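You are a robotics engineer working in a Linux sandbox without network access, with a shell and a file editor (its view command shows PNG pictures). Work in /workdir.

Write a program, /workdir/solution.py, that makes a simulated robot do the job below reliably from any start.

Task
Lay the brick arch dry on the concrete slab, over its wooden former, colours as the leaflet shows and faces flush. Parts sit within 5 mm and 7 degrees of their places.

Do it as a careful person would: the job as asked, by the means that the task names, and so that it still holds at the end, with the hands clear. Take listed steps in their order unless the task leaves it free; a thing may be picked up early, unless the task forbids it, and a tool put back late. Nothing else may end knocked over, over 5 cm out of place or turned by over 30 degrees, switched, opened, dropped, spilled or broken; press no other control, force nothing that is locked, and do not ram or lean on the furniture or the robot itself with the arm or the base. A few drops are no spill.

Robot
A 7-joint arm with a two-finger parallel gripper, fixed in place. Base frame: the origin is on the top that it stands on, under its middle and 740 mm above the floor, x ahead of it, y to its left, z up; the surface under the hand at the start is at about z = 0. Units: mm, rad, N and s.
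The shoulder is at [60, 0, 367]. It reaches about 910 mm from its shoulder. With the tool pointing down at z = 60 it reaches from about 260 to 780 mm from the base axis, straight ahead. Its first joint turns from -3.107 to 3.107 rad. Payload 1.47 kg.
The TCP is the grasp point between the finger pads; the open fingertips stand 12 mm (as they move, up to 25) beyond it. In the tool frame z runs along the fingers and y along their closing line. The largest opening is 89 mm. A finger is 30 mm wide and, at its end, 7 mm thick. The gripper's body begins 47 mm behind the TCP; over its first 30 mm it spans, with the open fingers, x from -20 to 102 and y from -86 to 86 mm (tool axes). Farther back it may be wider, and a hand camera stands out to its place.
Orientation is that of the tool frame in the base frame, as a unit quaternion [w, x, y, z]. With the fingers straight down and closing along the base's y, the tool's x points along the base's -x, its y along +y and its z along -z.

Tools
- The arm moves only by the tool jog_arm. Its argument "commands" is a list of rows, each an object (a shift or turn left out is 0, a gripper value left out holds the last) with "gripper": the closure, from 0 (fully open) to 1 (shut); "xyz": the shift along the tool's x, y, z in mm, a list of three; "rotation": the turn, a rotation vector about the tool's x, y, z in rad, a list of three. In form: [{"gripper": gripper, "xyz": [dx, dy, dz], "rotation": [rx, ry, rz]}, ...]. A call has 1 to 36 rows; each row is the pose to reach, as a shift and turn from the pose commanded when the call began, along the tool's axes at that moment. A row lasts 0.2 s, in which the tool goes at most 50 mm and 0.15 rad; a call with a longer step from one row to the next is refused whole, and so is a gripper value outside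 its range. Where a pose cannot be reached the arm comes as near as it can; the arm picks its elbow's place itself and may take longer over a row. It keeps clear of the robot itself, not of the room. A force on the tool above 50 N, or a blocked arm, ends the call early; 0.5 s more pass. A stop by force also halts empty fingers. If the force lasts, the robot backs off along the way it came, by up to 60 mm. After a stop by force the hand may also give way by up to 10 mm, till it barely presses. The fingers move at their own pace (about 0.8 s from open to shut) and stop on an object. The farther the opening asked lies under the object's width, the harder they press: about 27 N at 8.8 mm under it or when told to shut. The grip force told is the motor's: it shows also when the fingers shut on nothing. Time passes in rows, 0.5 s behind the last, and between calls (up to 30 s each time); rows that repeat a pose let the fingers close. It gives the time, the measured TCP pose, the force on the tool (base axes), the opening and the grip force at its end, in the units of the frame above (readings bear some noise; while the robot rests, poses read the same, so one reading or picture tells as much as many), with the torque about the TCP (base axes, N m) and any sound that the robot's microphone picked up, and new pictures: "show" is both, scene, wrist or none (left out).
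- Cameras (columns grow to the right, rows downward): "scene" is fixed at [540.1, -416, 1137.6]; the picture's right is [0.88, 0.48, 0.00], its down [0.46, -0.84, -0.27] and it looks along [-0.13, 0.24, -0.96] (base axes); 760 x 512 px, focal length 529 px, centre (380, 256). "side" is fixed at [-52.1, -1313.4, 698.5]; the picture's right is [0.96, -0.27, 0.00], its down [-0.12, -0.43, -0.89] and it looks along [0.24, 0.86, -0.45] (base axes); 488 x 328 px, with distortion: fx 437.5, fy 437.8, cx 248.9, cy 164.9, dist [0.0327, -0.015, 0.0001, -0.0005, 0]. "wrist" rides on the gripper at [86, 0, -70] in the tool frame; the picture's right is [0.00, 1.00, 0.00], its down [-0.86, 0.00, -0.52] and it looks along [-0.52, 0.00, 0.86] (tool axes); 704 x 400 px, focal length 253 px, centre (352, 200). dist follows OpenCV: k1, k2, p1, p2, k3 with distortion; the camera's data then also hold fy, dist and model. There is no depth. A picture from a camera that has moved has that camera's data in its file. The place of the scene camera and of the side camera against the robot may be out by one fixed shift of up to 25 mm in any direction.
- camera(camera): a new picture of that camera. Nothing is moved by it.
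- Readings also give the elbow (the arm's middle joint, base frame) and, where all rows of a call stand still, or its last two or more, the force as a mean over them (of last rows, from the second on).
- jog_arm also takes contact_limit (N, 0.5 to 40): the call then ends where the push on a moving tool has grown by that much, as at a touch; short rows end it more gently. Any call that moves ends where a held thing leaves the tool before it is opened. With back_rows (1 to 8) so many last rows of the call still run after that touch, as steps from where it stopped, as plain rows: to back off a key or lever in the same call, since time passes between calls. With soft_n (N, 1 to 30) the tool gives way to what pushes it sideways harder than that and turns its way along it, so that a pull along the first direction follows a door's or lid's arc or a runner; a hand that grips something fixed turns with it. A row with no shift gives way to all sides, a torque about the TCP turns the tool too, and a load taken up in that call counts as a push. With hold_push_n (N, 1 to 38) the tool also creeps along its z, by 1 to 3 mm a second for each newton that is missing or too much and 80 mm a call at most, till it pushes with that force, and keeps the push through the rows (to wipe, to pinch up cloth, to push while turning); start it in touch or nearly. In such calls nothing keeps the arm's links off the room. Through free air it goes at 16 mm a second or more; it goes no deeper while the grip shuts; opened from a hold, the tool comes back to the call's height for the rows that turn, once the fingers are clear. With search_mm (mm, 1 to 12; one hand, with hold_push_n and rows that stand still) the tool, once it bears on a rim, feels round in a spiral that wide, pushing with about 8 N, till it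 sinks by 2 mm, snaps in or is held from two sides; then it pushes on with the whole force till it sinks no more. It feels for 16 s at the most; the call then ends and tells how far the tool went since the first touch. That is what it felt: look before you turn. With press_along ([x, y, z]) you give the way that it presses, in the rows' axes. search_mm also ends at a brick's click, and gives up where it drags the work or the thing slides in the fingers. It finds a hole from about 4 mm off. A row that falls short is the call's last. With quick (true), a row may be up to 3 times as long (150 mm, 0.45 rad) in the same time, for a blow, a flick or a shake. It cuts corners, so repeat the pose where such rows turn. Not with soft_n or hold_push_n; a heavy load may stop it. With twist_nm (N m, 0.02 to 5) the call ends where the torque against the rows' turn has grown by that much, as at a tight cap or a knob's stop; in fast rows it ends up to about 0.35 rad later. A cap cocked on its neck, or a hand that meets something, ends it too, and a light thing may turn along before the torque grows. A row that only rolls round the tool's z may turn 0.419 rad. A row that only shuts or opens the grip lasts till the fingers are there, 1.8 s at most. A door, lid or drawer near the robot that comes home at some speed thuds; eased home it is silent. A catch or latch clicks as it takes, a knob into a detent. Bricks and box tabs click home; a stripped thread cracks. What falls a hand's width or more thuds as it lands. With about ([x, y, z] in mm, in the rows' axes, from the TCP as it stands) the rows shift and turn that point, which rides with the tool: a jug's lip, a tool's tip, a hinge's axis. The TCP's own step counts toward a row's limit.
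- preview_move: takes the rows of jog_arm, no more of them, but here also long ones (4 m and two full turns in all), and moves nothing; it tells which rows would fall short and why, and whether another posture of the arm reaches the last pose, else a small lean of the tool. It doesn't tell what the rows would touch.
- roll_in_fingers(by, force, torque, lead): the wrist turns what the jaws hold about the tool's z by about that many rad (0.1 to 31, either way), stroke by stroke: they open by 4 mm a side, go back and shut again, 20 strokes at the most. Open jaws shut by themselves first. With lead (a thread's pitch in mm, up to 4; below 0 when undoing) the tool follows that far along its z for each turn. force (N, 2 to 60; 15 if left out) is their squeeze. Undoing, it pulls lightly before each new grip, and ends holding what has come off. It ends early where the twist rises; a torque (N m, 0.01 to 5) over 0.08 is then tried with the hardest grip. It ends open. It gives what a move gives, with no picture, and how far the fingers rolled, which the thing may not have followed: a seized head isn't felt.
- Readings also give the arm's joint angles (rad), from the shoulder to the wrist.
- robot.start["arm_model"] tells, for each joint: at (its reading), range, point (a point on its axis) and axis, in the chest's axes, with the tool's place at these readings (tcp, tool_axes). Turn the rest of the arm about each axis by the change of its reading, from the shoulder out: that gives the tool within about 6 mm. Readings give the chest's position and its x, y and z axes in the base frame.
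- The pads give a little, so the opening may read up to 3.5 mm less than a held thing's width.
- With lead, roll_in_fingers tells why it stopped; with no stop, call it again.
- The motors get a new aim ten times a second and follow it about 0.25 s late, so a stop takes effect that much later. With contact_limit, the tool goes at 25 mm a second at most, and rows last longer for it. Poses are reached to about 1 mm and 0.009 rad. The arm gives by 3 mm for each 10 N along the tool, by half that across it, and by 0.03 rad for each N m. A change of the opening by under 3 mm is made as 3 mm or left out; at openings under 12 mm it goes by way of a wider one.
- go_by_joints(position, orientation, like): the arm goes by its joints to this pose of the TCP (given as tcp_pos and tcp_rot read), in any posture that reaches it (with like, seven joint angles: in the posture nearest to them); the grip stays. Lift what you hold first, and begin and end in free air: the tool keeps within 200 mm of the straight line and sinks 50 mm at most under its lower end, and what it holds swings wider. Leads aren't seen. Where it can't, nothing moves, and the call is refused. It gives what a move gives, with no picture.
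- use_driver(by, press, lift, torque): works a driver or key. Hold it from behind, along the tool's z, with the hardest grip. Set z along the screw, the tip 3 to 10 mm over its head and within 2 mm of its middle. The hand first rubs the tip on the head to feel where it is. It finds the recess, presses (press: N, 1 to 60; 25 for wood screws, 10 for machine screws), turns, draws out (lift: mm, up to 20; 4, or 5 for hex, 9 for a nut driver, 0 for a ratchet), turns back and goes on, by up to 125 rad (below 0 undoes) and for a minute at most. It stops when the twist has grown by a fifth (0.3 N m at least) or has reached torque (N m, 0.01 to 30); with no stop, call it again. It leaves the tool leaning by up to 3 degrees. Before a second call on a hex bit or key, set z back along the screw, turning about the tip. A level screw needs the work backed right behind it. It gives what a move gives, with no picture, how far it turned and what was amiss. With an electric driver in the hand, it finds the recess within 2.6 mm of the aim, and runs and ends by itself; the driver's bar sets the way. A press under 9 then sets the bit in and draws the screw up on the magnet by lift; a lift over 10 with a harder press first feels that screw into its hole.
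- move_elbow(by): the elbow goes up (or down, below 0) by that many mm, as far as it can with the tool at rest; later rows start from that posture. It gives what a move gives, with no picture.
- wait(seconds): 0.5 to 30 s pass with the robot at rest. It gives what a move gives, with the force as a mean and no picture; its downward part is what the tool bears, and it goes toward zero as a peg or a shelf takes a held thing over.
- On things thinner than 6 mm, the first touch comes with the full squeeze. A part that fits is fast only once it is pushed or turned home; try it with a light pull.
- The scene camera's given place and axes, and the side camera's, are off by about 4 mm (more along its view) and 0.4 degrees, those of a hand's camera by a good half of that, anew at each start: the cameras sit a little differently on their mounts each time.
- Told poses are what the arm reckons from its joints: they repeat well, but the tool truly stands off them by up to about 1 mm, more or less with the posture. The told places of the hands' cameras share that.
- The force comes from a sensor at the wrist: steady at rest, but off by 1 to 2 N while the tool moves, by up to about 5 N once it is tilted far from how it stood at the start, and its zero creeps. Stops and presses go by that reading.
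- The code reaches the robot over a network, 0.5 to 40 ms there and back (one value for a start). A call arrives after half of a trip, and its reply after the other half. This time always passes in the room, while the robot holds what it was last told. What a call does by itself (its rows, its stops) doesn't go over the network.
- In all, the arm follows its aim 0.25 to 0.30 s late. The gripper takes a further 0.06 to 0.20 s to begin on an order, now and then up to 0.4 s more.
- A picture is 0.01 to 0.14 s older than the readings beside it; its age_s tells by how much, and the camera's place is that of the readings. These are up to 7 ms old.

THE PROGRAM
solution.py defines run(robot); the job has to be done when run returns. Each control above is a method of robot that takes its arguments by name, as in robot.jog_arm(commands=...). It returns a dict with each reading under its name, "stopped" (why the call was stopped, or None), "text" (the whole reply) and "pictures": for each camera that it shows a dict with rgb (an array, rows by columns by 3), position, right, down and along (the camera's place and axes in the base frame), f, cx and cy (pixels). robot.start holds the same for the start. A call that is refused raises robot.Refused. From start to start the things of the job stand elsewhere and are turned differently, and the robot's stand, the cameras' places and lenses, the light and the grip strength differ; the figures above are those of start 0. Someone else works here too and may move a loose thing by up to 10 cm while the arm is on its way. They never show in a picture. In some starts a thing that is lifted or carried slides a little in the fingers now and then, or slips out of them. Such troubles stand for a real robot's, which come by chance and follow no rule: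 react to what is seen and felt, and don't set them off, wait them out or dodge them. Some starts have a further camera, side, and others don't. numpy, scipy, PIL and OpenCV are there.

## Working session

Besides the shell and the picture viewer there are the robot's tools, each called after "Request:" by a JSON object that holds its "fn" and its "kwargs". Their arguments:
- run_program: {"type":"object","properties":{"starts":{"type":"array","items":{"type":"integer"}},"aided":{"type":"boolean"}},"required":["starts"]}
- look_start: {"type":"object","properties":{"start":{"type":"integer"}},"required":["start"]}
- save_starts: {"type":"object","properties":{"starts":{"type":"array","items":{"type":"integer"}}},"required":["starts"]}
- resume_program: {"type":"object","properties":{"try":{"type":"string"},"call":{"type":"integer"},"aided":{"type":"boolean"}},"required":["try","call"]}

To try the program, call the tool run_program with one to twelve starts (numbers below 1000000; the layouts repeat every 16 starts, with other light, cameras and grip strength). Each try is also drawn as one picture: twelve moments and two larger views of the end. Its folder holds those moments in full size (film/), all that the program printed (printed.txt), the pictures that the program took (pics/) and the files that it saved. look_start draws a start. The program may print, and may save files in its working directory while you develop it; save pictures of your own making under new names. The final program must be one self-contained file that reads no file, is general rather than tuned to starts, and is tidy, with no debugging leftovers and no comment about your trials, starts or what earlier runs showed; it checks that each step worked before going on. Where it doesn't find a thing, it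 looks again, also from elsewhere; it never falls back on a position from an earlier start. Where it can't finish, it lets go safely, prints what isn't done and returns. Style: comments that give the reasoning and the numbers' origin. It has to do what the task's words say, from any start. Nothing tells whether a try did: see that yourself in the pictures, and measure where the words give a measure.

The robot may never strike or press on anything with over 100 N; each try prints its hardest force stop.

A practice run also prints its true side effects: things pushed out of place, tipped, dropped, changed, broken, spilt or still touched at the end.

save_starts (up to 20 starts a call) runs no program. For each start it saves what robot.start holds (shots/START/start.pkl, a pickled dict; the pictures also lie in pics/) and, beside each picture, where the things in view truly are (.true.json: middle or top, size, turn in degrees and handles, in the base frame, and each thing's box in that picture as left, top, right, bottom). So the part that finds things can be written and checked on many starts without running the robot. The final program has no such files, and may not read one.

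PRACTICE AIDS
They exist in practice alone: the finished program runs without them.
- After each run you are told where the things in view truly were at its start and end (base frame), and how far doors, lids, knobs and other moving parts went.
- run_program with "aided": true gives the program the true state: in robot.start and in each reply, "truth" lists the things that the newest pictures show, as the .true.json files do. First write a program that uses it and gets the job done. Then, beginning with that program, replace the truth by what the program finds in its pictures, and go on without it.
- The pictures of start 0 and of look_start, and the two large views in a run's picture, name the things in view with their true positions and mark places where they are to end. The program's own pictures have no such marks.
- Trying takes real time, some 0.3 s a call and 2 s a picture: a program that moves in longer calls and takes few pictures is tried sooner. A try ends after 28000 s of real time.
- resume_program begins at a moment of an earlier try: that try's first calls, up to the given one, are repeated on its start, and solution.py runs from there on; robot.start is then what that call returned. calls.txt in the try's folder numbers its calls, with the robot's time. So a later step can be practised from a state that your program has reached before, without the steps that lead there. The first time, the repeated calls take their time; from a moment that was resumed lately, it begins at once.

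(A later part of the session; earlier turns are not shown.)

```bash
cd /workdir && sed -n 40,75p runs/031_start1300/log.txt | cut -c1-220; cat src/p6_site.py
```

```text
    jog swing 97.2 [ 294.1 -306.6  175.9] err [-0.04  0.23  0.4 ] 2.61 jerr 0.01 w 62.7 
    jog 98.5 4 [ 294.3 -306.9   99.9] err [ 0.16 -0.07 -0.6 ] 2.68 F [-0.1 -1.3 -0.6] w 62.7 elb 1 
  refit wooden former [ 221.85 -208.82   56.44] moved [ 0.46  0.51 -0.56] 0.29 match 0.97 False
    jog 99.6 2 [ 284.6 -296.6   94.9] err [-0.37 -0.48  0.28] 4.3 F [ 0.3 -1.5 -0.9] w 62.7 elb 2 
    jog 102.9 5 [ 242.6 -250.7   72.6] err [-0.36  0.89 -0.18] 3.19 F [ 0.1 -1.4 -1.1] w 62.7 elb 2 
    jog 104.0 1 [ 243.5 -251.2   72.7] err [ 0.72 -0.05  0.01] 3.77 F [ 0.4 -1.6 -0.9] w 44.2 elb 1 
    jog 105.9 7 [ 242.8 -251.8  122.9] err [-0.16 -0.21  0.12] 2.38 F [ 0.2 -1.6 -4.3] w 44.2 elb 2 
    jog 107.2 3 [ 243.2 -252.1  172.9] err [ 0.32 -0.4   0.06] 2.36 F [ 0.4 -1.7 -4.4] w 44.2 elb 2 
    jog swing 108.4 [ 298.  -188.6  225.4] err [-0.13 -0.59  0.42] 4.85 jerr 0.0 w 44.2 
  INJECT swing [ 274.87 -157.02  193.83]
    jog 109.3 1 [ 297.8 -188.3  225.2] err [-0.27  0.    0.01] 1.15 F [ 0.1 -1.3 -0.8] w 58.2 elb 0 
    jog 110.5 1 [ 297.8 -188.3  225.1] err [-0.13  0.   -0.09] 0.58 F [ 0.  -1.2 -0.9] w 29.4 elb 0 
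    jog swing 111.5 [ 345.9 -123.2  250.3] err [0.18 0.19 0.32] 2.63 jerr 0.09 w 29.4 
    jog swing 112.5 [387.6 -61.5 275.3] err [0.31 0.41 0.3 ] 6.42 jerr 0.02 w 29.4 
    jog swing 113.7 [425.2  -5.7 252.8] err [-0.81  0.32 -0.38] 6.56 jerr 0.01 w 29.4 
  DROPPED [434.63   3.43 204.26]
    jog 116.8 5 [425.8  -6.1 313.3] err [ 0.2  -0.24  0.31] 1.97 F [ 0.  -0.4 -0.4] w 29.4 elb 0 
    jog 118.2 1 [425.9  -6.1 313.2] err [ 0.2  -0.12  0.05] 0.98 F [-0.1 -0.3 -0.3] w 89.0 elb 0 
    jog swing 119.3 [505.3  42.7 334.6] err [ 0.46  0.03 -0.52] 3.5 jerr 0.09 w 89.0 
    jog swing 121.0 [605.6 -28.9 334.9] err [-0.4  -0.16 -0.76] 2.82 jerr 0.02 w 89.0 
    jog swing 122.6 [508.2   4.9 372.5] err [-0.18 -0.16 -0.11] 4.04 jerr 0.01 w 89.0 
    jog swing 124.2 [400.7  37.8 334.2] err [-0.41  0.   -0.5 ] 4.56 jerr 0.01 w 89.0 
    jog swing 125.6 [480.6 -34.3 356.7] err [ 0.27  0.21 -0.07] 1.51 jerr 0.0 w 89.0 
    jog swing 127.0 [ 557.9 -120.1  336.2] err [-0.14 -0.54  0.55] 6.19 jerr 0.02 w 89.0 
    jog swing 128.2 [ 466.8 -167.3  335.8] err [-0.39  0.13  0.14] 3.95 jerr 0.01 w 89.0 
    jog swing 130.2 [424.7 -71.9 335.1] err [-0.63 -0.07 -0.01] 4.52 jerr 0.01 w 89.0 
    jog 131.3 3 [396.6 -66.  334.6] err [ 0.72  0.04 -0.51] 5.79 F [-0.1 -0.3 -0.2] w 89.0 elb 1 
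  drift [ 0.63  0.04 -0.03] [-0.02  0.04 -0.18] 0.73
  drift [ 0.08 -0.53  0.  ] [-0.03  0.03  0.3 ] 0.8
  drift [-0.14  0.51 -0.11] [-0.11  0.02  0.73] 0.77
  drift [-0.95 -0.17 -0.14] [ 0.03  0.12 -0.58] 0.78
  drift [-1.01 -0.22 -0.17] [-0.02  0.1   0.05] 0.81
  drift [-0.98  0.56 -0.06] [-0.03 -0.07  0.48] 0.81
found 16 missing
  ARCH [[518.0, 107.2], [173.4, 6.4], [148.5, 58.5], [216.1, 0.6], [158.8, 0.6], [190.4, 6.4], [168.1, 58.5], [190.6, 4.8], [196.2, 11.5], [266.2, 61.3], [286.5, 75.9], [267.2, 40.2], [270.7, 41.6], [280.0, 52.6], [291.6
MOVE 0 red straight brick [758.58  69.87  15.11] -> [ 512. -154.   15.] cost 0.86 w 68.0 lean 0 0 real 8332.33


# ---------------------------------------------------------------------------------------------
# Knowing where everything is
# ---------------------------------------------------------------------------------------------

class Trouble(Exception):
    """The job cannot go on."""


class Site:
    """What is known of the table and of all on it, kept up to date from the wrist camera."""

    def __init__(self, arm):
        self.arm = arm
        self.balance = self.table = self.wall = self.slab = None
        self.correction = np.eye(4)
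        self.fixtures = [STAND, COLUMN]
        self.parts = []
        self.seats = arch_seats(np.eye(4))
        self.held = None        # its pose is in the tool frame
        self.arch_in_doubt = False
        self.queried = []       # parts of the arch that have looked wrong since it last grew

    @property
    def in_hand(self):
        return self.held.at(self.arm.tool @ self.held.T)

    @property
    def visible(self):
        return self.fixtures + self.parts + ([self.in_hand] if self.held else [])

    @property
    def obstacles(self):
        return [self.wall] + self.fixtures + self.parts

    def floor(self, points):
        """The height of the table or the slab under the points."""
        if self.slab is None:
            return np.zeros(len(points))
        local = place(inverse(self.slab.T), points)
        return self.slab.T[2, 3] * (abs(local[:, :2]) < SLAB.corners.max(0)[:2]).all(1)

    def on_slab(self, thing):
        return self.floor(thing.centre[None])[0] > 0

    def same_side(self, a, b):
        """Whether two things lie toward the same end of the slab."""
        return np.prod(place(inverse(self.slab.T), [a.centre, b.centre])[:, 0]) > 0

    def settled(self, thing):
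        """The thing set flat on the table; None if it leans or lies on something else."""
        flat = thing.settled()
        distance, angle = thing.error_to(flat.T)
        return flat if distance < 3 and angle < 0.07 else None

    def missing(self):
        """One seat for each part that is known neither on the table nor in the hand."""
        seats = list(self.seats)
        for part in self.parts + [self.held] * bool(self.held):
            taken = next((seat for seat in seats if seat.suits(part)), None)
            seats = [seat for seat in seats if seat is not taken]
        return seats

    def lacks(self, part):
        return any(seat.suits(part) for seat in self.missing())

    def forget(self, part):
        print(f"The {part} is no longer where it was on the",
              "slab." if self.on_slab(part) else "table.")
        self.parts.remove(part)

    def filling(self, seat):
        """The part that sits well in this seat, if any."""
        return next((part for part in self.parts
                     if seat.suits(part) and (part.error_to(seat.T) < GOOD_FIT).all()), None)

    # Getting about

    def go_over(self, goal, onward=()):
        """Move the hand to above the goal; False unless it can go on there and to the poses after.

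        The arm picks its posture as it rises, so the swing is planned anew after each rise.
        """
        arm, cramped = self.arm, False
        if abs(arm.wanted - arm.opening) > 3 and not self.held:
            arm.grip(arm.wanted)
        for _ in range(12):
            way = route(arm.aim, arm.joints, goal, arm.opening, self.held, self.obstacles,
                        self.table)
            if way and way[0] is arm.aim:
                return (all(arm.swing(joints) for joints in way[1])
                        and (not onward or arm.can_follow([goal, *onward])))
            if cramped and not way or way and not arm.line(way[0], 40):
                break
            if not way:
                cramped = True
                self.withdraw()
        log('  NO ROUTE', goal[:3, 3])  #DEV
        return False

    def go_to(self, goal, onward=()):
        return self.go_over(goal, onward) and self.arm.line(goal, 40)

    def withdraw(self):
        """Get the hand out of a tight place, gently and by the roomiest way."""
        arm, obstacles = self.arm, Obstacles(self.obstacles)
        back = -arm.aim[:3, 2]
        ways = [unit(Z + share * back) for share in (0, 0.5, 1, 3, 100)]

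        def room(way):
            tools = [shifted(arm.aim, way * distance) for distance in (8, 20, 35, 60)]
            gaps = [obstacles.hand_gap(T, arm.opening) for T in tools]
            if self.held:
                gaps += [obstacles.gap(place(T @ self.held.T, self.held.kind.skin)) for T in tools]
            return np.minimum(gaps, 10).sum() + 5 * way[2]

        arm.line(shifted(arm.aim, 60 * max(ways, key=room)), contact_limit=20)

    # Taking pictures

    def views_of(self, pictures):
        return [View(p, self.balance, self.correction, p["opening"]) for p in pictures]

    def look(self):
        return self.views_of([self.arm.picture()])[0]

    def pictures_from(self, poses):
        """Pictures from those poses that are in reach and well clear; failing all, from here."""
        obstacles = Obstacles(self.obstacles)
        return [self.arm.picture() for T in poses
                if min(obstacles.hand_gap(T, FULL_OPENING), obstacles.arm_gap(T)) > 25
                and self.go_to(T)] or [self.arm.picture()]

    def tour(self, offset=0.0):
        """Pictures of the whole table: a near ring looking inward, a far ring looking down.

        From 480 mm the hand passes above the leaflet, and a brick is still some 30 pixels wide.
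        """
        poses = []
        for radius, lean in ((270, 0.15), (610, 0.5)):
            ring = [aimed_at(place(pose(SHOULDER * [1, 1, 0], Z * b), X * radius), 480, b, lean)
                    for b in np.arange(120, -121, -5) * DEG + offset]
            ring = [T for T in ring if self.wall.distance(T[:3, 3]) > 150
                    and inside_table(self.table, T[:3, 3]) > -30]
            poses = poses[::-1] + thinned(ring, len(ring) // 6 + 2)
        return self.pictures_from(poses)

    def round_about(self, point, height, slants=None):
        """Pictures of one spot with the TCP that high, at these headings and leans of the hand.

        If none are given: from both sides and from beyond it, as seen from the robot.
        """
        bearing = np.arctan2(point[1], point[0] - SHOULDER[0])
        slants = slants or [(bearing + heading, lean) for heading, lean in (
            (1.5, 0.05), (1.5, 0.8), (0, 0.05), (0, 0.7), (-1.5, 0.8), (-1.5, 0.05))]
        trials = [[aimed_at(point, d, *slant) for d in range(200, 900, 10)] for slant in slants]
        return self.pictures_from([next(T for T in poses if T[2, 3] > height) for poses in trials])

    # Finding things

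    def find_table(self, pictures, views_of):
        hues_seen = [hue for hue in (table_hue(picture["rgb"]) for picture in pictures) if hue]
        if not hues_seen:
            raise Trouble("the table is not to be seen")
        self.balance = np.median(hues_seen, 0)
        views = views_of(pictures)
        self.table = table_outline(views)
        self.wall = wall_behind(self.table)
        return views

    def survey(self):
        """Find the leaflet and the slab, fit the camera's mount to the slab, find the parts."""
        self.find_table([self.arm.robot.start["pictures"]["scene"]],
                        lambda pictures: [View(pictures[0], self.balance)])
        # Until all is known the hand stays well above the leaflet's top, the highest thing here.
        up, upright = raised(self.arm.aim, 370)
        if self.arm.line(up) and upright is not None:
            self.arm.swing(upright)
        pictures = []
        for offset in (0, 12 * DEG, -12 * DEG):
            pictures += self.tour(offset)
            views = self.find_table(pictures, self.views_of)
            leaflet = search(views, self.fixtures, self.table, [LEAFLET], GREY, self.floor,
                             [GREY, BEIGE, RED])
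            slab = search(views, self.fixtures + leaflet, self.table, [SLAB], GREY, self.floor)
            if slab and leaflet:
                break
        else:
            raise Trouble("the slab and the leaflet were not both found")
        slab, leaflet = slab[0], leaflet[0]
        self.fixtures += [leaflet, slab]
        views += self.views_of(self.round_about(slab.centre, 310))
        slab.T = fit_lengthwise(slab, X, views, [leaflet]).T
        self.correction = calibrate(views, [slab], self.fixtures, self.correction)
        self.slab, self.seats = slab, arch_seats(slab.T)
        leaflet.T = fit_lengthwise(leaflet, Y, views, [slab]).T
        log('slab', slab.T[:3, 3], turn_of(slab.T), 'mount', self.correction[:3, 3], turn_of(self.correction) * 1000, len(views), 'leaflet', leaflet.centre, edge_match(leaflet, views, [slab]))  #DEV
        self.find_parts(views)

    def find_parts(self, views, near=None):
        """Search pictures for the missing parts; near a given spot also for ones that lean.

        The former, which is the first sort, is too large to be made out in one close picture.
        """
        def wanted():
            return [seat.kind for seat in self.missing()
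                    if seat.colour == colour and seat.kind in family]

        def add(kinds):
            self.parts += search(views, self.visible, self.table,
                                 [kind for kind in family if kind in kinds], colour, self.floor,
                                 most=len(kinds))

        for colour, family in SORTS[len(views) == 1:]:
            if wanted():
                add(wanted())
            for kind in family:     # one too many of a kind was taken for the wrong one
                alike, seats = ([t for t in things if t.kind is kind and t.colour == colour]
                                for things in (self.parts, self.seats))
                if wanted() and len(alike) > len(seats):
                    self.parts.remove(min(alike, key=lambda p: edge_match(p, views, self.visible)))
                    add(wanted()[:1])
            for kind in wanted() if near is not None else []:
                self.parts += search_anyhow(views, self.visible, self.table, [kind], colour, near)
        log('found', len(self.parts), 'missing', *map(str, self.missing()))  #DEV

    def refit(self, part, views, guesses=()):
        """The part as the pictures show it near its known pose, and how well that matches."""
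        flat = self.settled(part)
        others = [thing for thing in (*self.visible, *guesses) if thing is not part]
        restraint = UNTURNED if part.kind is FORMER and len(views) == 1 else 1

        def fit_from(T):
            spread, axes = ((NEAR_FLAT, None) if flat else
                            (NEARBY * restraint, T @ pose(part.kind.centre)))
            fitted = fit_edges(part.at(T), views, others, spread, axes, reaches=(5, 3, 2, 1.5, 1))
            return fitted, merit(fitted, views, others)

        start = (flat or part).T
        fitted, match = fit_from(start)
        if match < 0.75:        # it may have been knocked farther than one fit reaches
            nudges = itertools.product((-8, 0, 8), (-8, 0, 8), (-0.2, 0, 0.2))
            centred = shifted(start, -part.centre)
            trials = [fit_from(pose(part.centre + (x, y, 0), Z * turn) @ centred)
                      for x, y, turn in nudges]
            best = max(trials, key=lambda trial: trial[1])
            fitted, match = best if best[1] > match + 0.1 else (fitted, match)
        log('  refit', str(part), fitted.centre, 'moved', fitted.centre - part.centre, fitted.error_to(part.T)[1] / DEG, 'match', match, bool(flat))  #DEV
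        return fitted, match

    def remeasure(self, part, view):
        """Take a part's pose from a close picture; if it does not show there, forget it."""
        seen, match = self.refit(part, [view])
        part.T = seen.T
        if match < 0.6:
            self.forget(part)
            self.arch_in_doubt |= self.on_slab(part)
            if not self.on_slab(part):
                self.find_parts([view])
        self.update(view)

    def review(self, views):
        """Forget the loose parts where the pictures show bare table; doubt the arch likewise."""
        for part in list(self.parts):
            share = colour_shares(part, views, self.visible)
            wrong = share @ wrongness([part.colour])
            if self.on_slab(part) and wrong > 0.5 and part not in self.queried:
                log('  doubt', str(part), part.centre, share)  #DEV
                self.queried.append(part)
                self.arch_in_doubt = True
            elif not self.on_slab(part) and share[TABLE] > 0.15:
                log('  gone', str(part), part.centre, share)  #DEV
                self.forget(part)

    def update(self, view):
        """Take in what one picture shows to have moved."""
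        count = len(self.parts)
        self.review([view])
        if len(self.parts) < count:
            self.find_parts([view])

    def inspect_arch(self):
        """Measure all that stands on the slab anew, from its far face, its ends and above."""
        face = self.slab.T[:3, 1] * np.sign(self.slab.T[:3, 1] @ (self.slab.centre - SHOULDER))
        facing = np.arctan2(face[1], face[0])
        slants = [(facing + heading, lean) for heading, lean in (
            (1.3, 0.0), (0.6, -0.3), (0, 0.6), (0, -0.3), (-0.6, -0.3), (-1.3, 0.0))]
        views = self.views_of(self.round_about(place(self.slab.T, Z * 110), 330, slants))
        self.check_arch(views)

    def check_arch(self, views):
        """Bring what is known of the parts on the slab in line with these pictures.

        A part that is there but not known makes those behind it look wrong. So the missing ones
        are sought first, and none is given up before all have been judged.
        """
        for view in views:
            view.camera = inverse(self.drift(view)) @ view.camera
        self.find_at_arch(views)
        verdicts = [(part, self.judged(part, views)) for part in self.parts if self.on_slab(part)]
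        count = len(self.parts)
        for part, seen in verdicts:
            if seen:
                part.T = seen.T
            else:
                self.forget(part)
        self.review(views)
        if len(self.parts) < count:
            self.find_at_arch(views)
        log('  ARCH', [[round(v, 1) for v in min((p.error_to(s.T) / [1, DEG] for p in self.parts if s.suits(p)), key=sum, default=[99])] for s in self.seats])  #DEV
        self.arch_in_doubt = False

    def judged(self, part, views):
        """A part on the slab as the pictures show it; None if they show that it is not there.

        Of a brick in the arch only one face shows, which fixes it poorly. So it is first fitted
        as if it could only slide on its bed. From this far, shifts under 2 mm may be mere noise.
        """
        others = [thing for thing in self.visible if thing is not part]
        if colour_shares(part, views, others).sum() < 0.7:      # it is hidden
            return part
        spread = ON_BED if part.kind in (STRAIGHT, FORMER) else ON_FLANK
        slid = fit_edges(part, views, others, spread, part.T @ pose(part.kind.centre),
                         reaches=(5, 3, 2, 1.5, 1))
        match = merit(slid, views, others)
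        if match < 0.75:
            seen, free_match = self.refit(part, views)
            if free_match > max(match + 0.15, 0.72):
                return seen
        if match > 0.6:
            return slid if (slid.error_to(part.T) > (2, 2 * DEG)).any() else part
        return None

    def find_at_arch(self, views):
        """Search for the missing parts, first in the empty seats, where one may hide another."""
        guesses = [Thing(seat.kind, seat.colour, seat.T) for seat in self.seats
                   if self.lacks(seat) and not overlaps(seat, self.parts)]
        guesses = [guess for guess in guesses
                   if colour_shares(guess, views, self.visible)[guess.colour] > 0.4]
        for guess in guesses:
            seen, match = self.refit(guess, views, guesses)
            if match > 0.72 and self.lacks(seen) and not overlaps(seen, self.parts):
                self.parts.append(seen)
        if self.missing():
            self.find_parts(views, self.slab.centre)

    def recover(self, near, offset):
        """Look for the missing parts round a spot, and failing that all over the table."""
        near = near * [1, 1, 0]
        for take in (lambda: self.round_about(near, 310), lambda: self.tour(offset)):
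            if self.missing():
                views = self.views_of(take())
                self.review(views)
                self.find_parts(views, near)

    def survey_again(self):
        """Trust nothing that is known of the parts: find them afresh in new pictures."""
        views = self.views_of(self.tour())
        loose = [part for part in self.parts if not self.on_slab(part)]
        self.parts = [part for part in self.parts if part not in loose]
        self.find_parts(views)
        for part in loose:
            if self.lacks(part) and not self.settled(part):
                self.recover(part.centre, 0)
        self.arch_in_doubt = True

    # Measuring at close range

    def drift(self, view):
        """The small shift by which this picture shows the slab and the former off their poses.

        It takes out the arm's own error near the seat. Without a plain sight of both it is nil.
        """
        former = self.filling(self.seats[0])
        guide = Thing(SLAB_WITH_FORMER, GREY, self.slab.T)
        others = [thing for thing in self.visible if thing not in (former, self.slab)]
        fitted = fit_edges(guide, [view], others, DRIFT, reaches=(2.5, 1.5, 1, 1))
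        log('  drift', place(inverse(guide.T), fitted.T[:3, 3]), turn_of(inverse(guide.T) @ fitted.T) * 1000, edge_match(fitted, [view], others))  #DEV
        plain = former and edge_match(fitted, [view], others) > 0.8
        return fitted.T @ inverse(guide.T) if plain else np.eye(4)

    def fit_held(self, view):
        """The held part's pose in the tool frame as a picture shows it, and how well it matches."""
        expected, pads = self.held.at(view.tool @ self.held.T), view.tool @ pose(Z * 6)

        def slipped(slips):
            return np.array([pads @ pose([x, 0, z], Y * turn * DEG) @ inverse(pads) @ expected.T
                             for x, z, turn in slips])

        def fit_from(T, reach, spread=IN_FINGERS):
            part = fit_edges(expected.at(T), [view], self.parts, spread, pads,
                             reaches=(reach, 3, 2, 1.5, 1))
            return merit(part, [view], self.parts), part

        def proof(match, part):
            """A pose that hides most of its edges fits the rest easily, so their number counts."""
            return match * len(view.edges(part, self.parts, 2)[0]) ** 0.5

        # Of the former little but the round crown shows, so it takes more to prove that it turned.
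        restraint, margin = (UNTURNED, 0.12) if expected.kind is FORMER else (1, 0.03)
        first, trials = fit_from(expected.T, 6, IN_FINGERS * restraint), []
        if first[0] < 0.92:     # the two edges of a face seen nearly edge-on are easily mixed up
            trials += [fit_from(T, 3) for T in slipped(3 * np.vstack([np.eye(3), -np.eye(3)]))]
        match, near = max([first, *trials], key=lambda trial: trial[0])
        if match < 0.8:         # it lies in deep shade, or it has slid or turned far
            slips = np.mgrid[-24:25:4, -12:45:4, -48:49:6].reshape(3, -1).T     # all over the pads
            poses, to_beat = slipped(slips), proof(match + 0.05, near)
            scores = Evidence([view], [expected.colour], []).score(expected.kind, poses, 12)
            for turn in (48, 6) * 12:       # the best distinct ones, every other one barely turned
                k = np.where(abs(slips[:, 2]) <= turn, scores, -np.inf).argmax()
                scores[(abs(slips - slips[k]) <= (4, 4, 6)).all(1)] = -np.inf
                trial = fit_from(poses[k], 6)
                if proof(*trial) > to_beat and not overlaps(trial[1], self.parts):
                    trials.append(trial)
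        best = max(trials, key=lambda trial: trial[0], default=first)
        match, part = best if best[0] > first[0] + margin else first
        return part.at(inverse(view.tool) @ part.T), match

    def measure_held(self, view):
        """Measure, in free air, how the part sits in the fingers; False if that does not show."""
        held, match = self.fit_held(view)
        log('  held', held.centre - self.held.centre, turn_of(held.T @ inverse(self.held.T)) / DEG, 'match', match)  #DEV
        if match > 0.5:
            self.held = held
        return match > 0.5

    def has_slid(self, view):
        """Whether another pose in the fingers now fits the picture clearly better, or none does.

        Near the seat the neighbours' edges may mislead a fit, so small changes are not taken up.
        """
        before = merit(self.held.at(view.tool @ self.held.T), [view], self.parts)
        held, match = self.fit_held(view)
        log('  slid?', held.error_to(self.held.T) / [1, DEG], 'match', match, before)  #DEV
        if (held.error_to(self.held.T) > [1.5, 2 * DEG]).any() and match > max(before + 0.12, 0.5):
            self.held = held
            return True
        return max(before, match) < 0.4
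```

```bash
cd /workdir && cat src/p7_work.py
```

```text
# ---------------------------------------------------------------------------------------------
# Building
# ---------------------------------------------------------------------------------------------

class Mason:
    """Brings the parts to their seats one by one, and puts right what goes wrong on the way.

    In motion the force reads 1 to 2 N off, so 4 N is the lightest touch that can be felt for at a
    crawl, and 6 to 8 N at the 25 mm/s of a guarded move. Opening by 14 mm frees both pads.
    """

    def __init__(self, arm, site):
        self.arm, self.site = arm, site
        self.barred = []        # poses of the tool at which a grasp has just failed
        self.shunned = []       # places on the table where the held part could not be set down
        self.width = 0.0        # of what is held
        self.stuck = False      # whether all has been looked at again since the last good move

    def laid(self):
        """For each seat, the part that sits well in it and on well laid ones; else None."""
        parts = []
        for k, seat in enumerate(self.site.seats):
            below = parts[-2:] if seat.kind is KEYSTONE else parts[max(k - 2, 0):][:1]
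            parts.append(self.site.filling(seat) if all(below) else None)
        return parts

    def build(self):
        """Do whatever is most pressing, till a last look all round shows the arch whole."""
        site = self.site
        searches, lost, checked = 0, 0, False
        for _ in range(110):        # some 20 moves lay the arch; the rest is for mishaps
            if _time.time() > T0 + 4500: raise Trouble('DEV time limit')  #DEV
            laid = self.laid()
            seat = None if all(laid) else site.seats[laid.index(None)]
            lacking = seat and not any(seat.suits(p) and p not in laid for p in site.parts)
            if site.held:
                self.unload()
            elif site.arch_in_doubt or not (seat or checked):
                self.arm.set_opening(FULL_OPENING)
                site.inspect_arch()
                checked = True
            elif not seat:
                return
            elif len(site.missing()) > lost or lacking:
                searches = searches + 1 if len(site.missing()) <= lost else 0
                if searches > 2:
                    raise Trouble(f"a {seat} is nowhere to be seen")
                self.arm.set_opening(FULL_OPENING)
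                site.recover(self.arm.tool[:3, 3], searches * 10 * DEG)
                lost = len(site.missing())
            else:
                checked, lost = False, len(site.missing())
                self.work_toward(seat, laid)
        raise Trouble("too many attempts have failed")

    def work_toward(self, seat, laid):
        """Make one move. If none is left, try the failed grasps again, then look at all afresh."""
        try:
            part, (_, grasp, goal) = self.choose(seat, laid)
        except Trouble:
            if self.barred:
                return self.barred.clear()
            if self.stuck:
                raise
            print("No move is left, so all is looked at again.")
            self.stuck = True
            self.arm.set_opening(FULL_OPENING)
            return self.site.survey_again()
        log('MOVE', sum(map(bool, self.laid())), str(part), part.centre, '->', goal.centre, 'cost', _, 'w', grasp.width, 'lean', round(np.arccos(-.99999 * (part.T @ grasp.T)[2, 2]) / DEG), round(np.arccos(-.99999 * (goal.T @ grasp.T)[2, 2]) / DEG), 'real', _time.time() % 10000)  #DEV
        dump(self.site, f'state{self.arm.time:.0f}.pkl')  #DEV
        if self.has_way(part, grasp, goal) and self.pick(part, grasp) and self.put(goal):
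            self.barred, self.stuck = [], False

    def choose(self, seat, laid):
        """The next part to move, with its grasp and where it goes."""
        site = self.site
        things = site.obstacles
        spare = [part for part in site.parts if part not in laid]
        empty = [s for s, part in zip(site.seats, laid) if not part]
        astray = [part for part in spare
                  if min(s.distance(place(part.T, part.kind.skin)).min() for s in empty) < 4]

        def first(parts, plan):
            return next(((part, move) for part in parts if (move := plan(part))), None)

        def places(part, shunned=()):
            return resting_places(part, [*things, *shunned], site.table, part.kind.stances)

        def aside(part, shunned=()):
            here = part.at(part.T)      # a new place has to be clear of the old one
            return any_move(part, places(part, [here, *shunned]), things, self.barred)

        def turn(part):
            return move_to_turn(part, seat, things, site.table, self.barred)

        def make_room(parts, seats, limit=np.inf):
            blockers, hands = self.in_the_way(parts, seats, spare, limit)
            return first(blockers, lambda part: aside(part, hands))

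        def take_down(part):
            """If the arch alone shuts the part in: its near side, then the far one, the former."""
            arch = list(filter(None, laid))
            bare = [thing for thing in things if thing not in site.parts]
            if (not arch or any_move(part, places(part), bare + arch, ())
                    or not any_move(part, places(part), bare, ())):
                return None
            near = [brick for brick in arch[1:] if site.same_side(brick, part)]
            return first((near or arch)[-1:], aside)

        # What lies where the arch is to be goes first, from the top down.
        if astray:
            choice = first(sorted(astray, key=lambda part: -part.centre[2]), aside)
            for part in astray:
                choice = choice or make_room([part], places(part))
            if not choice:
                raise Trouble(f"a {astray[0]} lies in the way and cannot be taken")
            return choice
        # So does what the finished arch would shut in.
        finished = [site.wall, *site.fixtures, *site.seats]
        cornered = [part for part in spare
                    if site.slab.distance(part.centre) < 160 and not can_take(part, finished)]
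        choice = first(cornered, lambda part: best_move(
            part, [seat] * seat.suits(part), things, self.barred, EASY) or aside(part))
        for part in cornered:
            choice = choice or make_room([part], places(part)) or take_down(part)
        if choice:
            return choice

        suited = [part for part in spare if seat.suits(part)]
        best, cost = None, np.inf
        for near in (True, False):
            # From the far side a part is carried over the whole arch, so it must be much easier.
            limit = cost - 0.8 * (cost < EASY)
            for part in suited:
                if site.same_side(part, seat) == near and (
                        move := best_move(part, [seat], things, self.barred, min(cost, limit))):
                    best, cost = (part, move), move[0]
        if cost < EASY:
            return best
        choice = make_room(suited, [seat], EASY) or first(
            suited, lambda part: move_to_regrip(part, seat, things, site.table, self.barred))
        if choice and choice[1][0] + 0.3 < cost:
            return choice
        choice = best or make_room(suited, [seat])
        for part in suited:
            choice = (choice or make_room([part], places(part)) or first([part], turn)
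                      or first([part], aside))
        if not choice:
            raise Trouble(f"there is no way to bring a {seat}")
        return choice

    def in_the_way(self, parts, seats, spare, limit):
        """The loose parts that keep one of these parts from being taken to one of the seats.

        With them come the shapes of the hand that need the room.
        """
        fixed = [thing for thing in self.site.obstacles if thing not in spare]
        for part in parts:
            move = best_move(part, seats, fixed, self.barred, limit)
            if move:
                _, grasp, end = move

                def hinders(other):
                    it = Obstacles([other], table=False)
                    return min(*pick_gap(part, grasp, way_off(part), it, it),
                               *put_gap(end, inverse(grasp.T), grasp.width, it)) < 5

                return ([other for other in spare if other is not part and hinders(other)],
                        [hand_at(T, grasp.opening) for T in (grasp.on(part), end.T @ grasp.T)])
        return [], []

    def has_way(self, part, grasp, seat):
        """Whether there is a way to carry the part from where it is to its seat."""
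        lifted, offer = shifted(grasp.on(part), way_off(part)[-1]), offered(seat) @ grasp.T
        rest = [thing for thing in self.site.obstacles if thing is not part]
        load = part.at(inverse(grasp.T))
        if route(lifted, None, offer, grasp.width, load, rest, self.site.table):
            return True
        log('  no way')  #DEV
        self.barred.append(grasp.on(part))
        return False

    def pick(self, part, grasp):
        """Look at the part from just above, grip it and lift it; False if it is not held."""
        arm, site = self.arm, self.site
        arm.set_opening(grasp.opening)
        tool = grasp.on(part)
        self.barred.append(tool)        # till the move has succeeded
        if not site.go_to(tool @ pose(-Z * HOVER), [tool, shifted(tool, way_off(part)[-1])]):
            return self.back_away()
        site.remeasure(part, site.look())
        rest = [thing for thing in site.obstacles if thing is not part]
        gaps = pick_gap(part, grasp, way_off(part), Obstacles(rest), Obstacles([*rest, part]))
        if part not in site.parts or least(gaps, 1.5) < 0:
            return False
        tool = grasp.on(part)
        if not (arm.line(tool @ pose(-Z * (HOVER - 15))) and arm.line(tool, contact_limit=8)):
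            return self.back_away()
        arm.grip(grasp.width - 14)      # 9 mm under the width gives the full squeeze
        if grasp.skew: log('  SKEW', grasp.skew / DEG, grasp.width, arm.opening)  #DEV
        # The opening may read up to 3.5 mm under the width.
        if not -5 < arm.opening - grasp.width < 3 + SKEW_WIDENING * abs(grasp.skew):
            arm.grip(grasp.opening)
            return self.back_away()
        self.barred.pop()
        site.parts.remove(part)
        if site.on_slab(part):
            print(f"The {part} is taken off the slab.")
            site.arch_in_doubt = True       # what lay under it may have shifted too
        site.held = part.at(inverse(arm.tool) @ grasp.squared(part, arm.opening))
        self.width, self.shunned = arm.opening, []
        for shift in way_off(part):
            if not arm.line(shifted(tool, shift), 15):
                break
        return self.still_holding()

    def back_away(self):
        """Something was not where it was thought to be: get clear and look again."""
        log('  MISHAP', self.arm.stopped)  #DEV
        print("A grasp has come to nothing.")
        self.site.arch_in_doubt |= self.site.floor(self.arm.tool[None, :3, 3])[0] > 0
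        self.site.withdraw()
        self.site.update(self.site.look())
        return False

    def still_holding(self):
        """When the part has slipped out, the fingers close to the opening that was asked for."""
        site = self.site
        if "left" in (self.arm.stopped or "") or "held" in (self.arm.stopped or ""):
            self.arm.follow([self.arm.aim])
        if site.held and self.arm.opening < self.arm.wanted + 5:
            log('  DROPPED', site.in_hand.centre)  #DEV
            print(f"The {site.held} has slipped out of the fingers.")
            site.arch_in_doubt |= site.slab.distance(site.in_hand.centre * [1, 1, 0]) < 120
            site.held = None
            site.withdraw()
        return site.held is not None

    def put(self, seat):
        """Set the held part down in a seat and let go; False if that did not come about."""
        arm, site = self.arm, self.site
        in_arch = site.on_slab(seat)
        for _ in range(5):
            offer, end = (T @ inverse(site.held.T) for T in (offered(seat), seat.T))
            arrived = site.go_over(offer, [end, end @ pose(-Z * HOVER)])
            if not (self.still_holding() and arrived):
                return False
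            view = site.look()
            known = site.measure_held(view)
            site.update(view)
            free = Obstacles(site.parts).gap(place(seat.T, seat.kind.skin)) > -3.5
            room = least(put_gap(seat, site.held.T, self.width, Obstacles(site.obstacles)), 1)
            if not (free and room > 0) or in_arch and (site.arch_in_doubt or not known):
                log('  cannot put', known, free, room)  #DEV
                return False
            if np.greater(apart(end, seat.T @ inverse(site.held.T)), (6, 5 * DEG)).any():
                continue        # it has slid so far that the way down is another
            outcome = self.lower(seat) if in_arch else self.set_down(seat)
            log('  outcome', outcome)  #DEV
            if outcome == "seated":
                self.let_go(in_arch)
                return True
            if outcome == "dropped":
                return False
            if in_arch and outcome == "blocked":
                print(f"The {site.held} has touched something short of its seat.")
                site.arch_in_doubt = True
            arm.line(shifted(arm.aim, OFFER * seat.way_out), 10, contact_limit=15)
            if not self.still_holding() or outcome == "blocked":
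                return False
        return False

    def lower(self, seat):
        """Bring the held part into its seat, by sight and then by feel; says how that ended."""
        arm, site = self.arm, self.site
        drift = np.eye(4)

        def tool_at(gap):
            return shifted(drift @ seat.T, gap * seat.way_out) @ inverse(site.held.T)

        for gap in (OFFER, 6):
            arrived = arm.line(tool_at(gap), contact_limit=6)
            if not self.still_holding():
                return "dropped"
            if not arrived:
                break
            view, free_force = site.look(), arm.force
            if site.has_slid(view):
                return "slid"
            drift = site.drift(view)
        if not arrived and gap == OFFER:
            return "blocked"
        # The last of the way at 5 mm/s, for the arm stops a quarter of a second late. A part that
        # touches early is riding on a neighbour, and is eased the way that it is pushed. On the
        # flat rims of its sockets the former feels no such push, so it is tried to either side.
        for aside in (3, -6, 9, -12, 0):
            if apart(arm.tool, tool_at(0))[0] > 3.5:
                arm.line(tool_at(2.5), 2, contact_limit=4)
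            if not arm.stopped or apart(arm.tool, tool_at(0))[0] < 3.5:
                arm.line(tool_at(0), 1, contact_limit=4)
            if not self.still_holding():
                return "dropped"
            log('  at', place(inverse(site.slab.T), site.in_hand.centre) - place(inverse(site.slab.T), seat.centre), site.in_hand.error_to(seat.T)[1] / DEG, 'F', arm.force - free_force)  #DEV
            short = apart(arm.tool, tool_at(0))[0]
            if short < 2.8:     # as much as the seat and the pose in the fingers may be off
                return "seated"
            push = np.cross(seat.way_out, np.cross(arm.force - free_force, seat.way_out))
            ease = 0.7 * unit(push) * (np.linalg.norm(push) > 0.5)
            if seat.kind is FORMER and short > 15:
                ease = ease + aside * seat.T[:3, 0]
            drift = shifted(drift, ease)
            freed = shifted(arm.aim, 3 * seat.way_out)
            arm.follow([freed, shifted(freed, ease)])
            if site.has_slid(site.look()):
                return "slid"
        return "blocked"

    def set_down(self, seat):
        """Lower the held part by feel till it rests on the table; says how that ended.

        However it may sit in the fingers, it touches less than 45 mm before it should.
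        """
        arm, site = self.arm, self.site
        end = seat.T @ inverse(site.held.T)
        spare = min(Obstacles(site.obstacles).hand_gap(end, self.width) - 1, 25)
        if all(arm.line(shifted(end, gap * Z), contact_limit=6) for gap in (OFFER, 8)):
            arm.line(shifted(end, -spare * Z), 2, contact_limit=4)
        touched, short = arm.stopped, arm.tool[2, 3] - end[2, 3]
        if not self.still_holding():
            return "dropped"
        log('  set down', short, arm.force, bool(touched))  #DEV
        return "seated" if short < (45 if touched else 3) else "blocked"

    def let_go(self, on_arch):
        """Open, back away and see how the part has come to rest."""
        arm, site = self.arm, self.site
        part, site.held = site.in_hand, None
        site.parts.append(part)
        arm.grip(self.width + 14)
        arm.line(arm.aim @ pose(-Z * HOVER), 20)
        view = site.look()
        site.remeasure(part, view)
        if on_arch:
            part.T = inverse(site.drift(view)) @ part.T
            site.arch_in_doubt |= part not in self.laid()
            site.queried.clear()
        elif part in site.parts and not site.settled(part):     # it has nothing to lean on there
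            site.forget(part)
            site.find_parts([view])
        log('  LAID', [(k, place(inverse(site.slab.T), part.centre) - place(inverse(site.slab.T), s.centre), round(part.error_to(s.T)[1] / DEG, 1)) for k, s in enumerate(site.seats) if part.error_to(s.T)[0] < 15])  #DEV

    def unload(self):
        """Set a part that could not be laid down on a free spot of the table."""
        site = self.site
        if Obstacles(site.obstacles).gap(place(site.in_hand.T, site.held.kind.skin)) < 30:
            site.withdraw()
        if not self.still_holding():
            return
        site.measure_held(site.look())
        others, held = Obstacles(site.obstacles), site.held
        places = [Seat(s.kind, s.colour, s.T @ S, Z) for S in held.kind.symmetries
                  for s in resting_places(site.in_hand, site.obstacles + self.shunned, site.table,
                                          held.kind.stances)]
        for seat in sorted(places, key=lambda seat: (seat.T @ inverse(held.T))[2, 2]):
            if least(put_gap(seat, held.T, self.width, others)) > 0:
                self.shunned.append(seat)
                self.put(seat)
                return
        raise Trouble(f"there is no place to set the {held} down")

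    def give_up(self):
        """Leave nothing in the fingers and the hand clear of the work."""
        arm, site = self.arm, self.site
        with contextlib.suppress(Trouble):
            for _ in range(3):
                if site.held:
                    self.unload()
        if site.held:       # straight down till it rests on something
            arm.line(shifted(arm.aim, -Z * arm.aim[2, 3]), contact_limit=5)
            arm.grip(self.width + 14)
            site.held = None
        if site.wall and Obstacles(site.obstacles).hand_gap(arm.aim, arm.opening) < 40:
            site.withdraw()


def run(robot):
    arm = Arm(robot)
    site = Site(arm)
    mason = Mason(arm, site)
    log('start', _time.time() % 10000)  #DEV
    try:
        site.survey()
        dump(site, 'world.pkl')  #DEV
        mason.build()
        print("The arch is laid.")
    except (Trouble, robot.Refused) as why:
        dump(site, 'last.pkl')  #DEV
        print(f"Stopped: {why}.")
        with contextlib.suppress(robot.Refused):
            mason.give_up()
        left = [str(seat) for seat, part in zip(site.seats, mason.laid()) if not part]
        print("Not laid:", ", ".join(left) or "nothing, but the last check was not made")
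    log('end', _time.time() % 10000, _time.process_time())  #DEV
```

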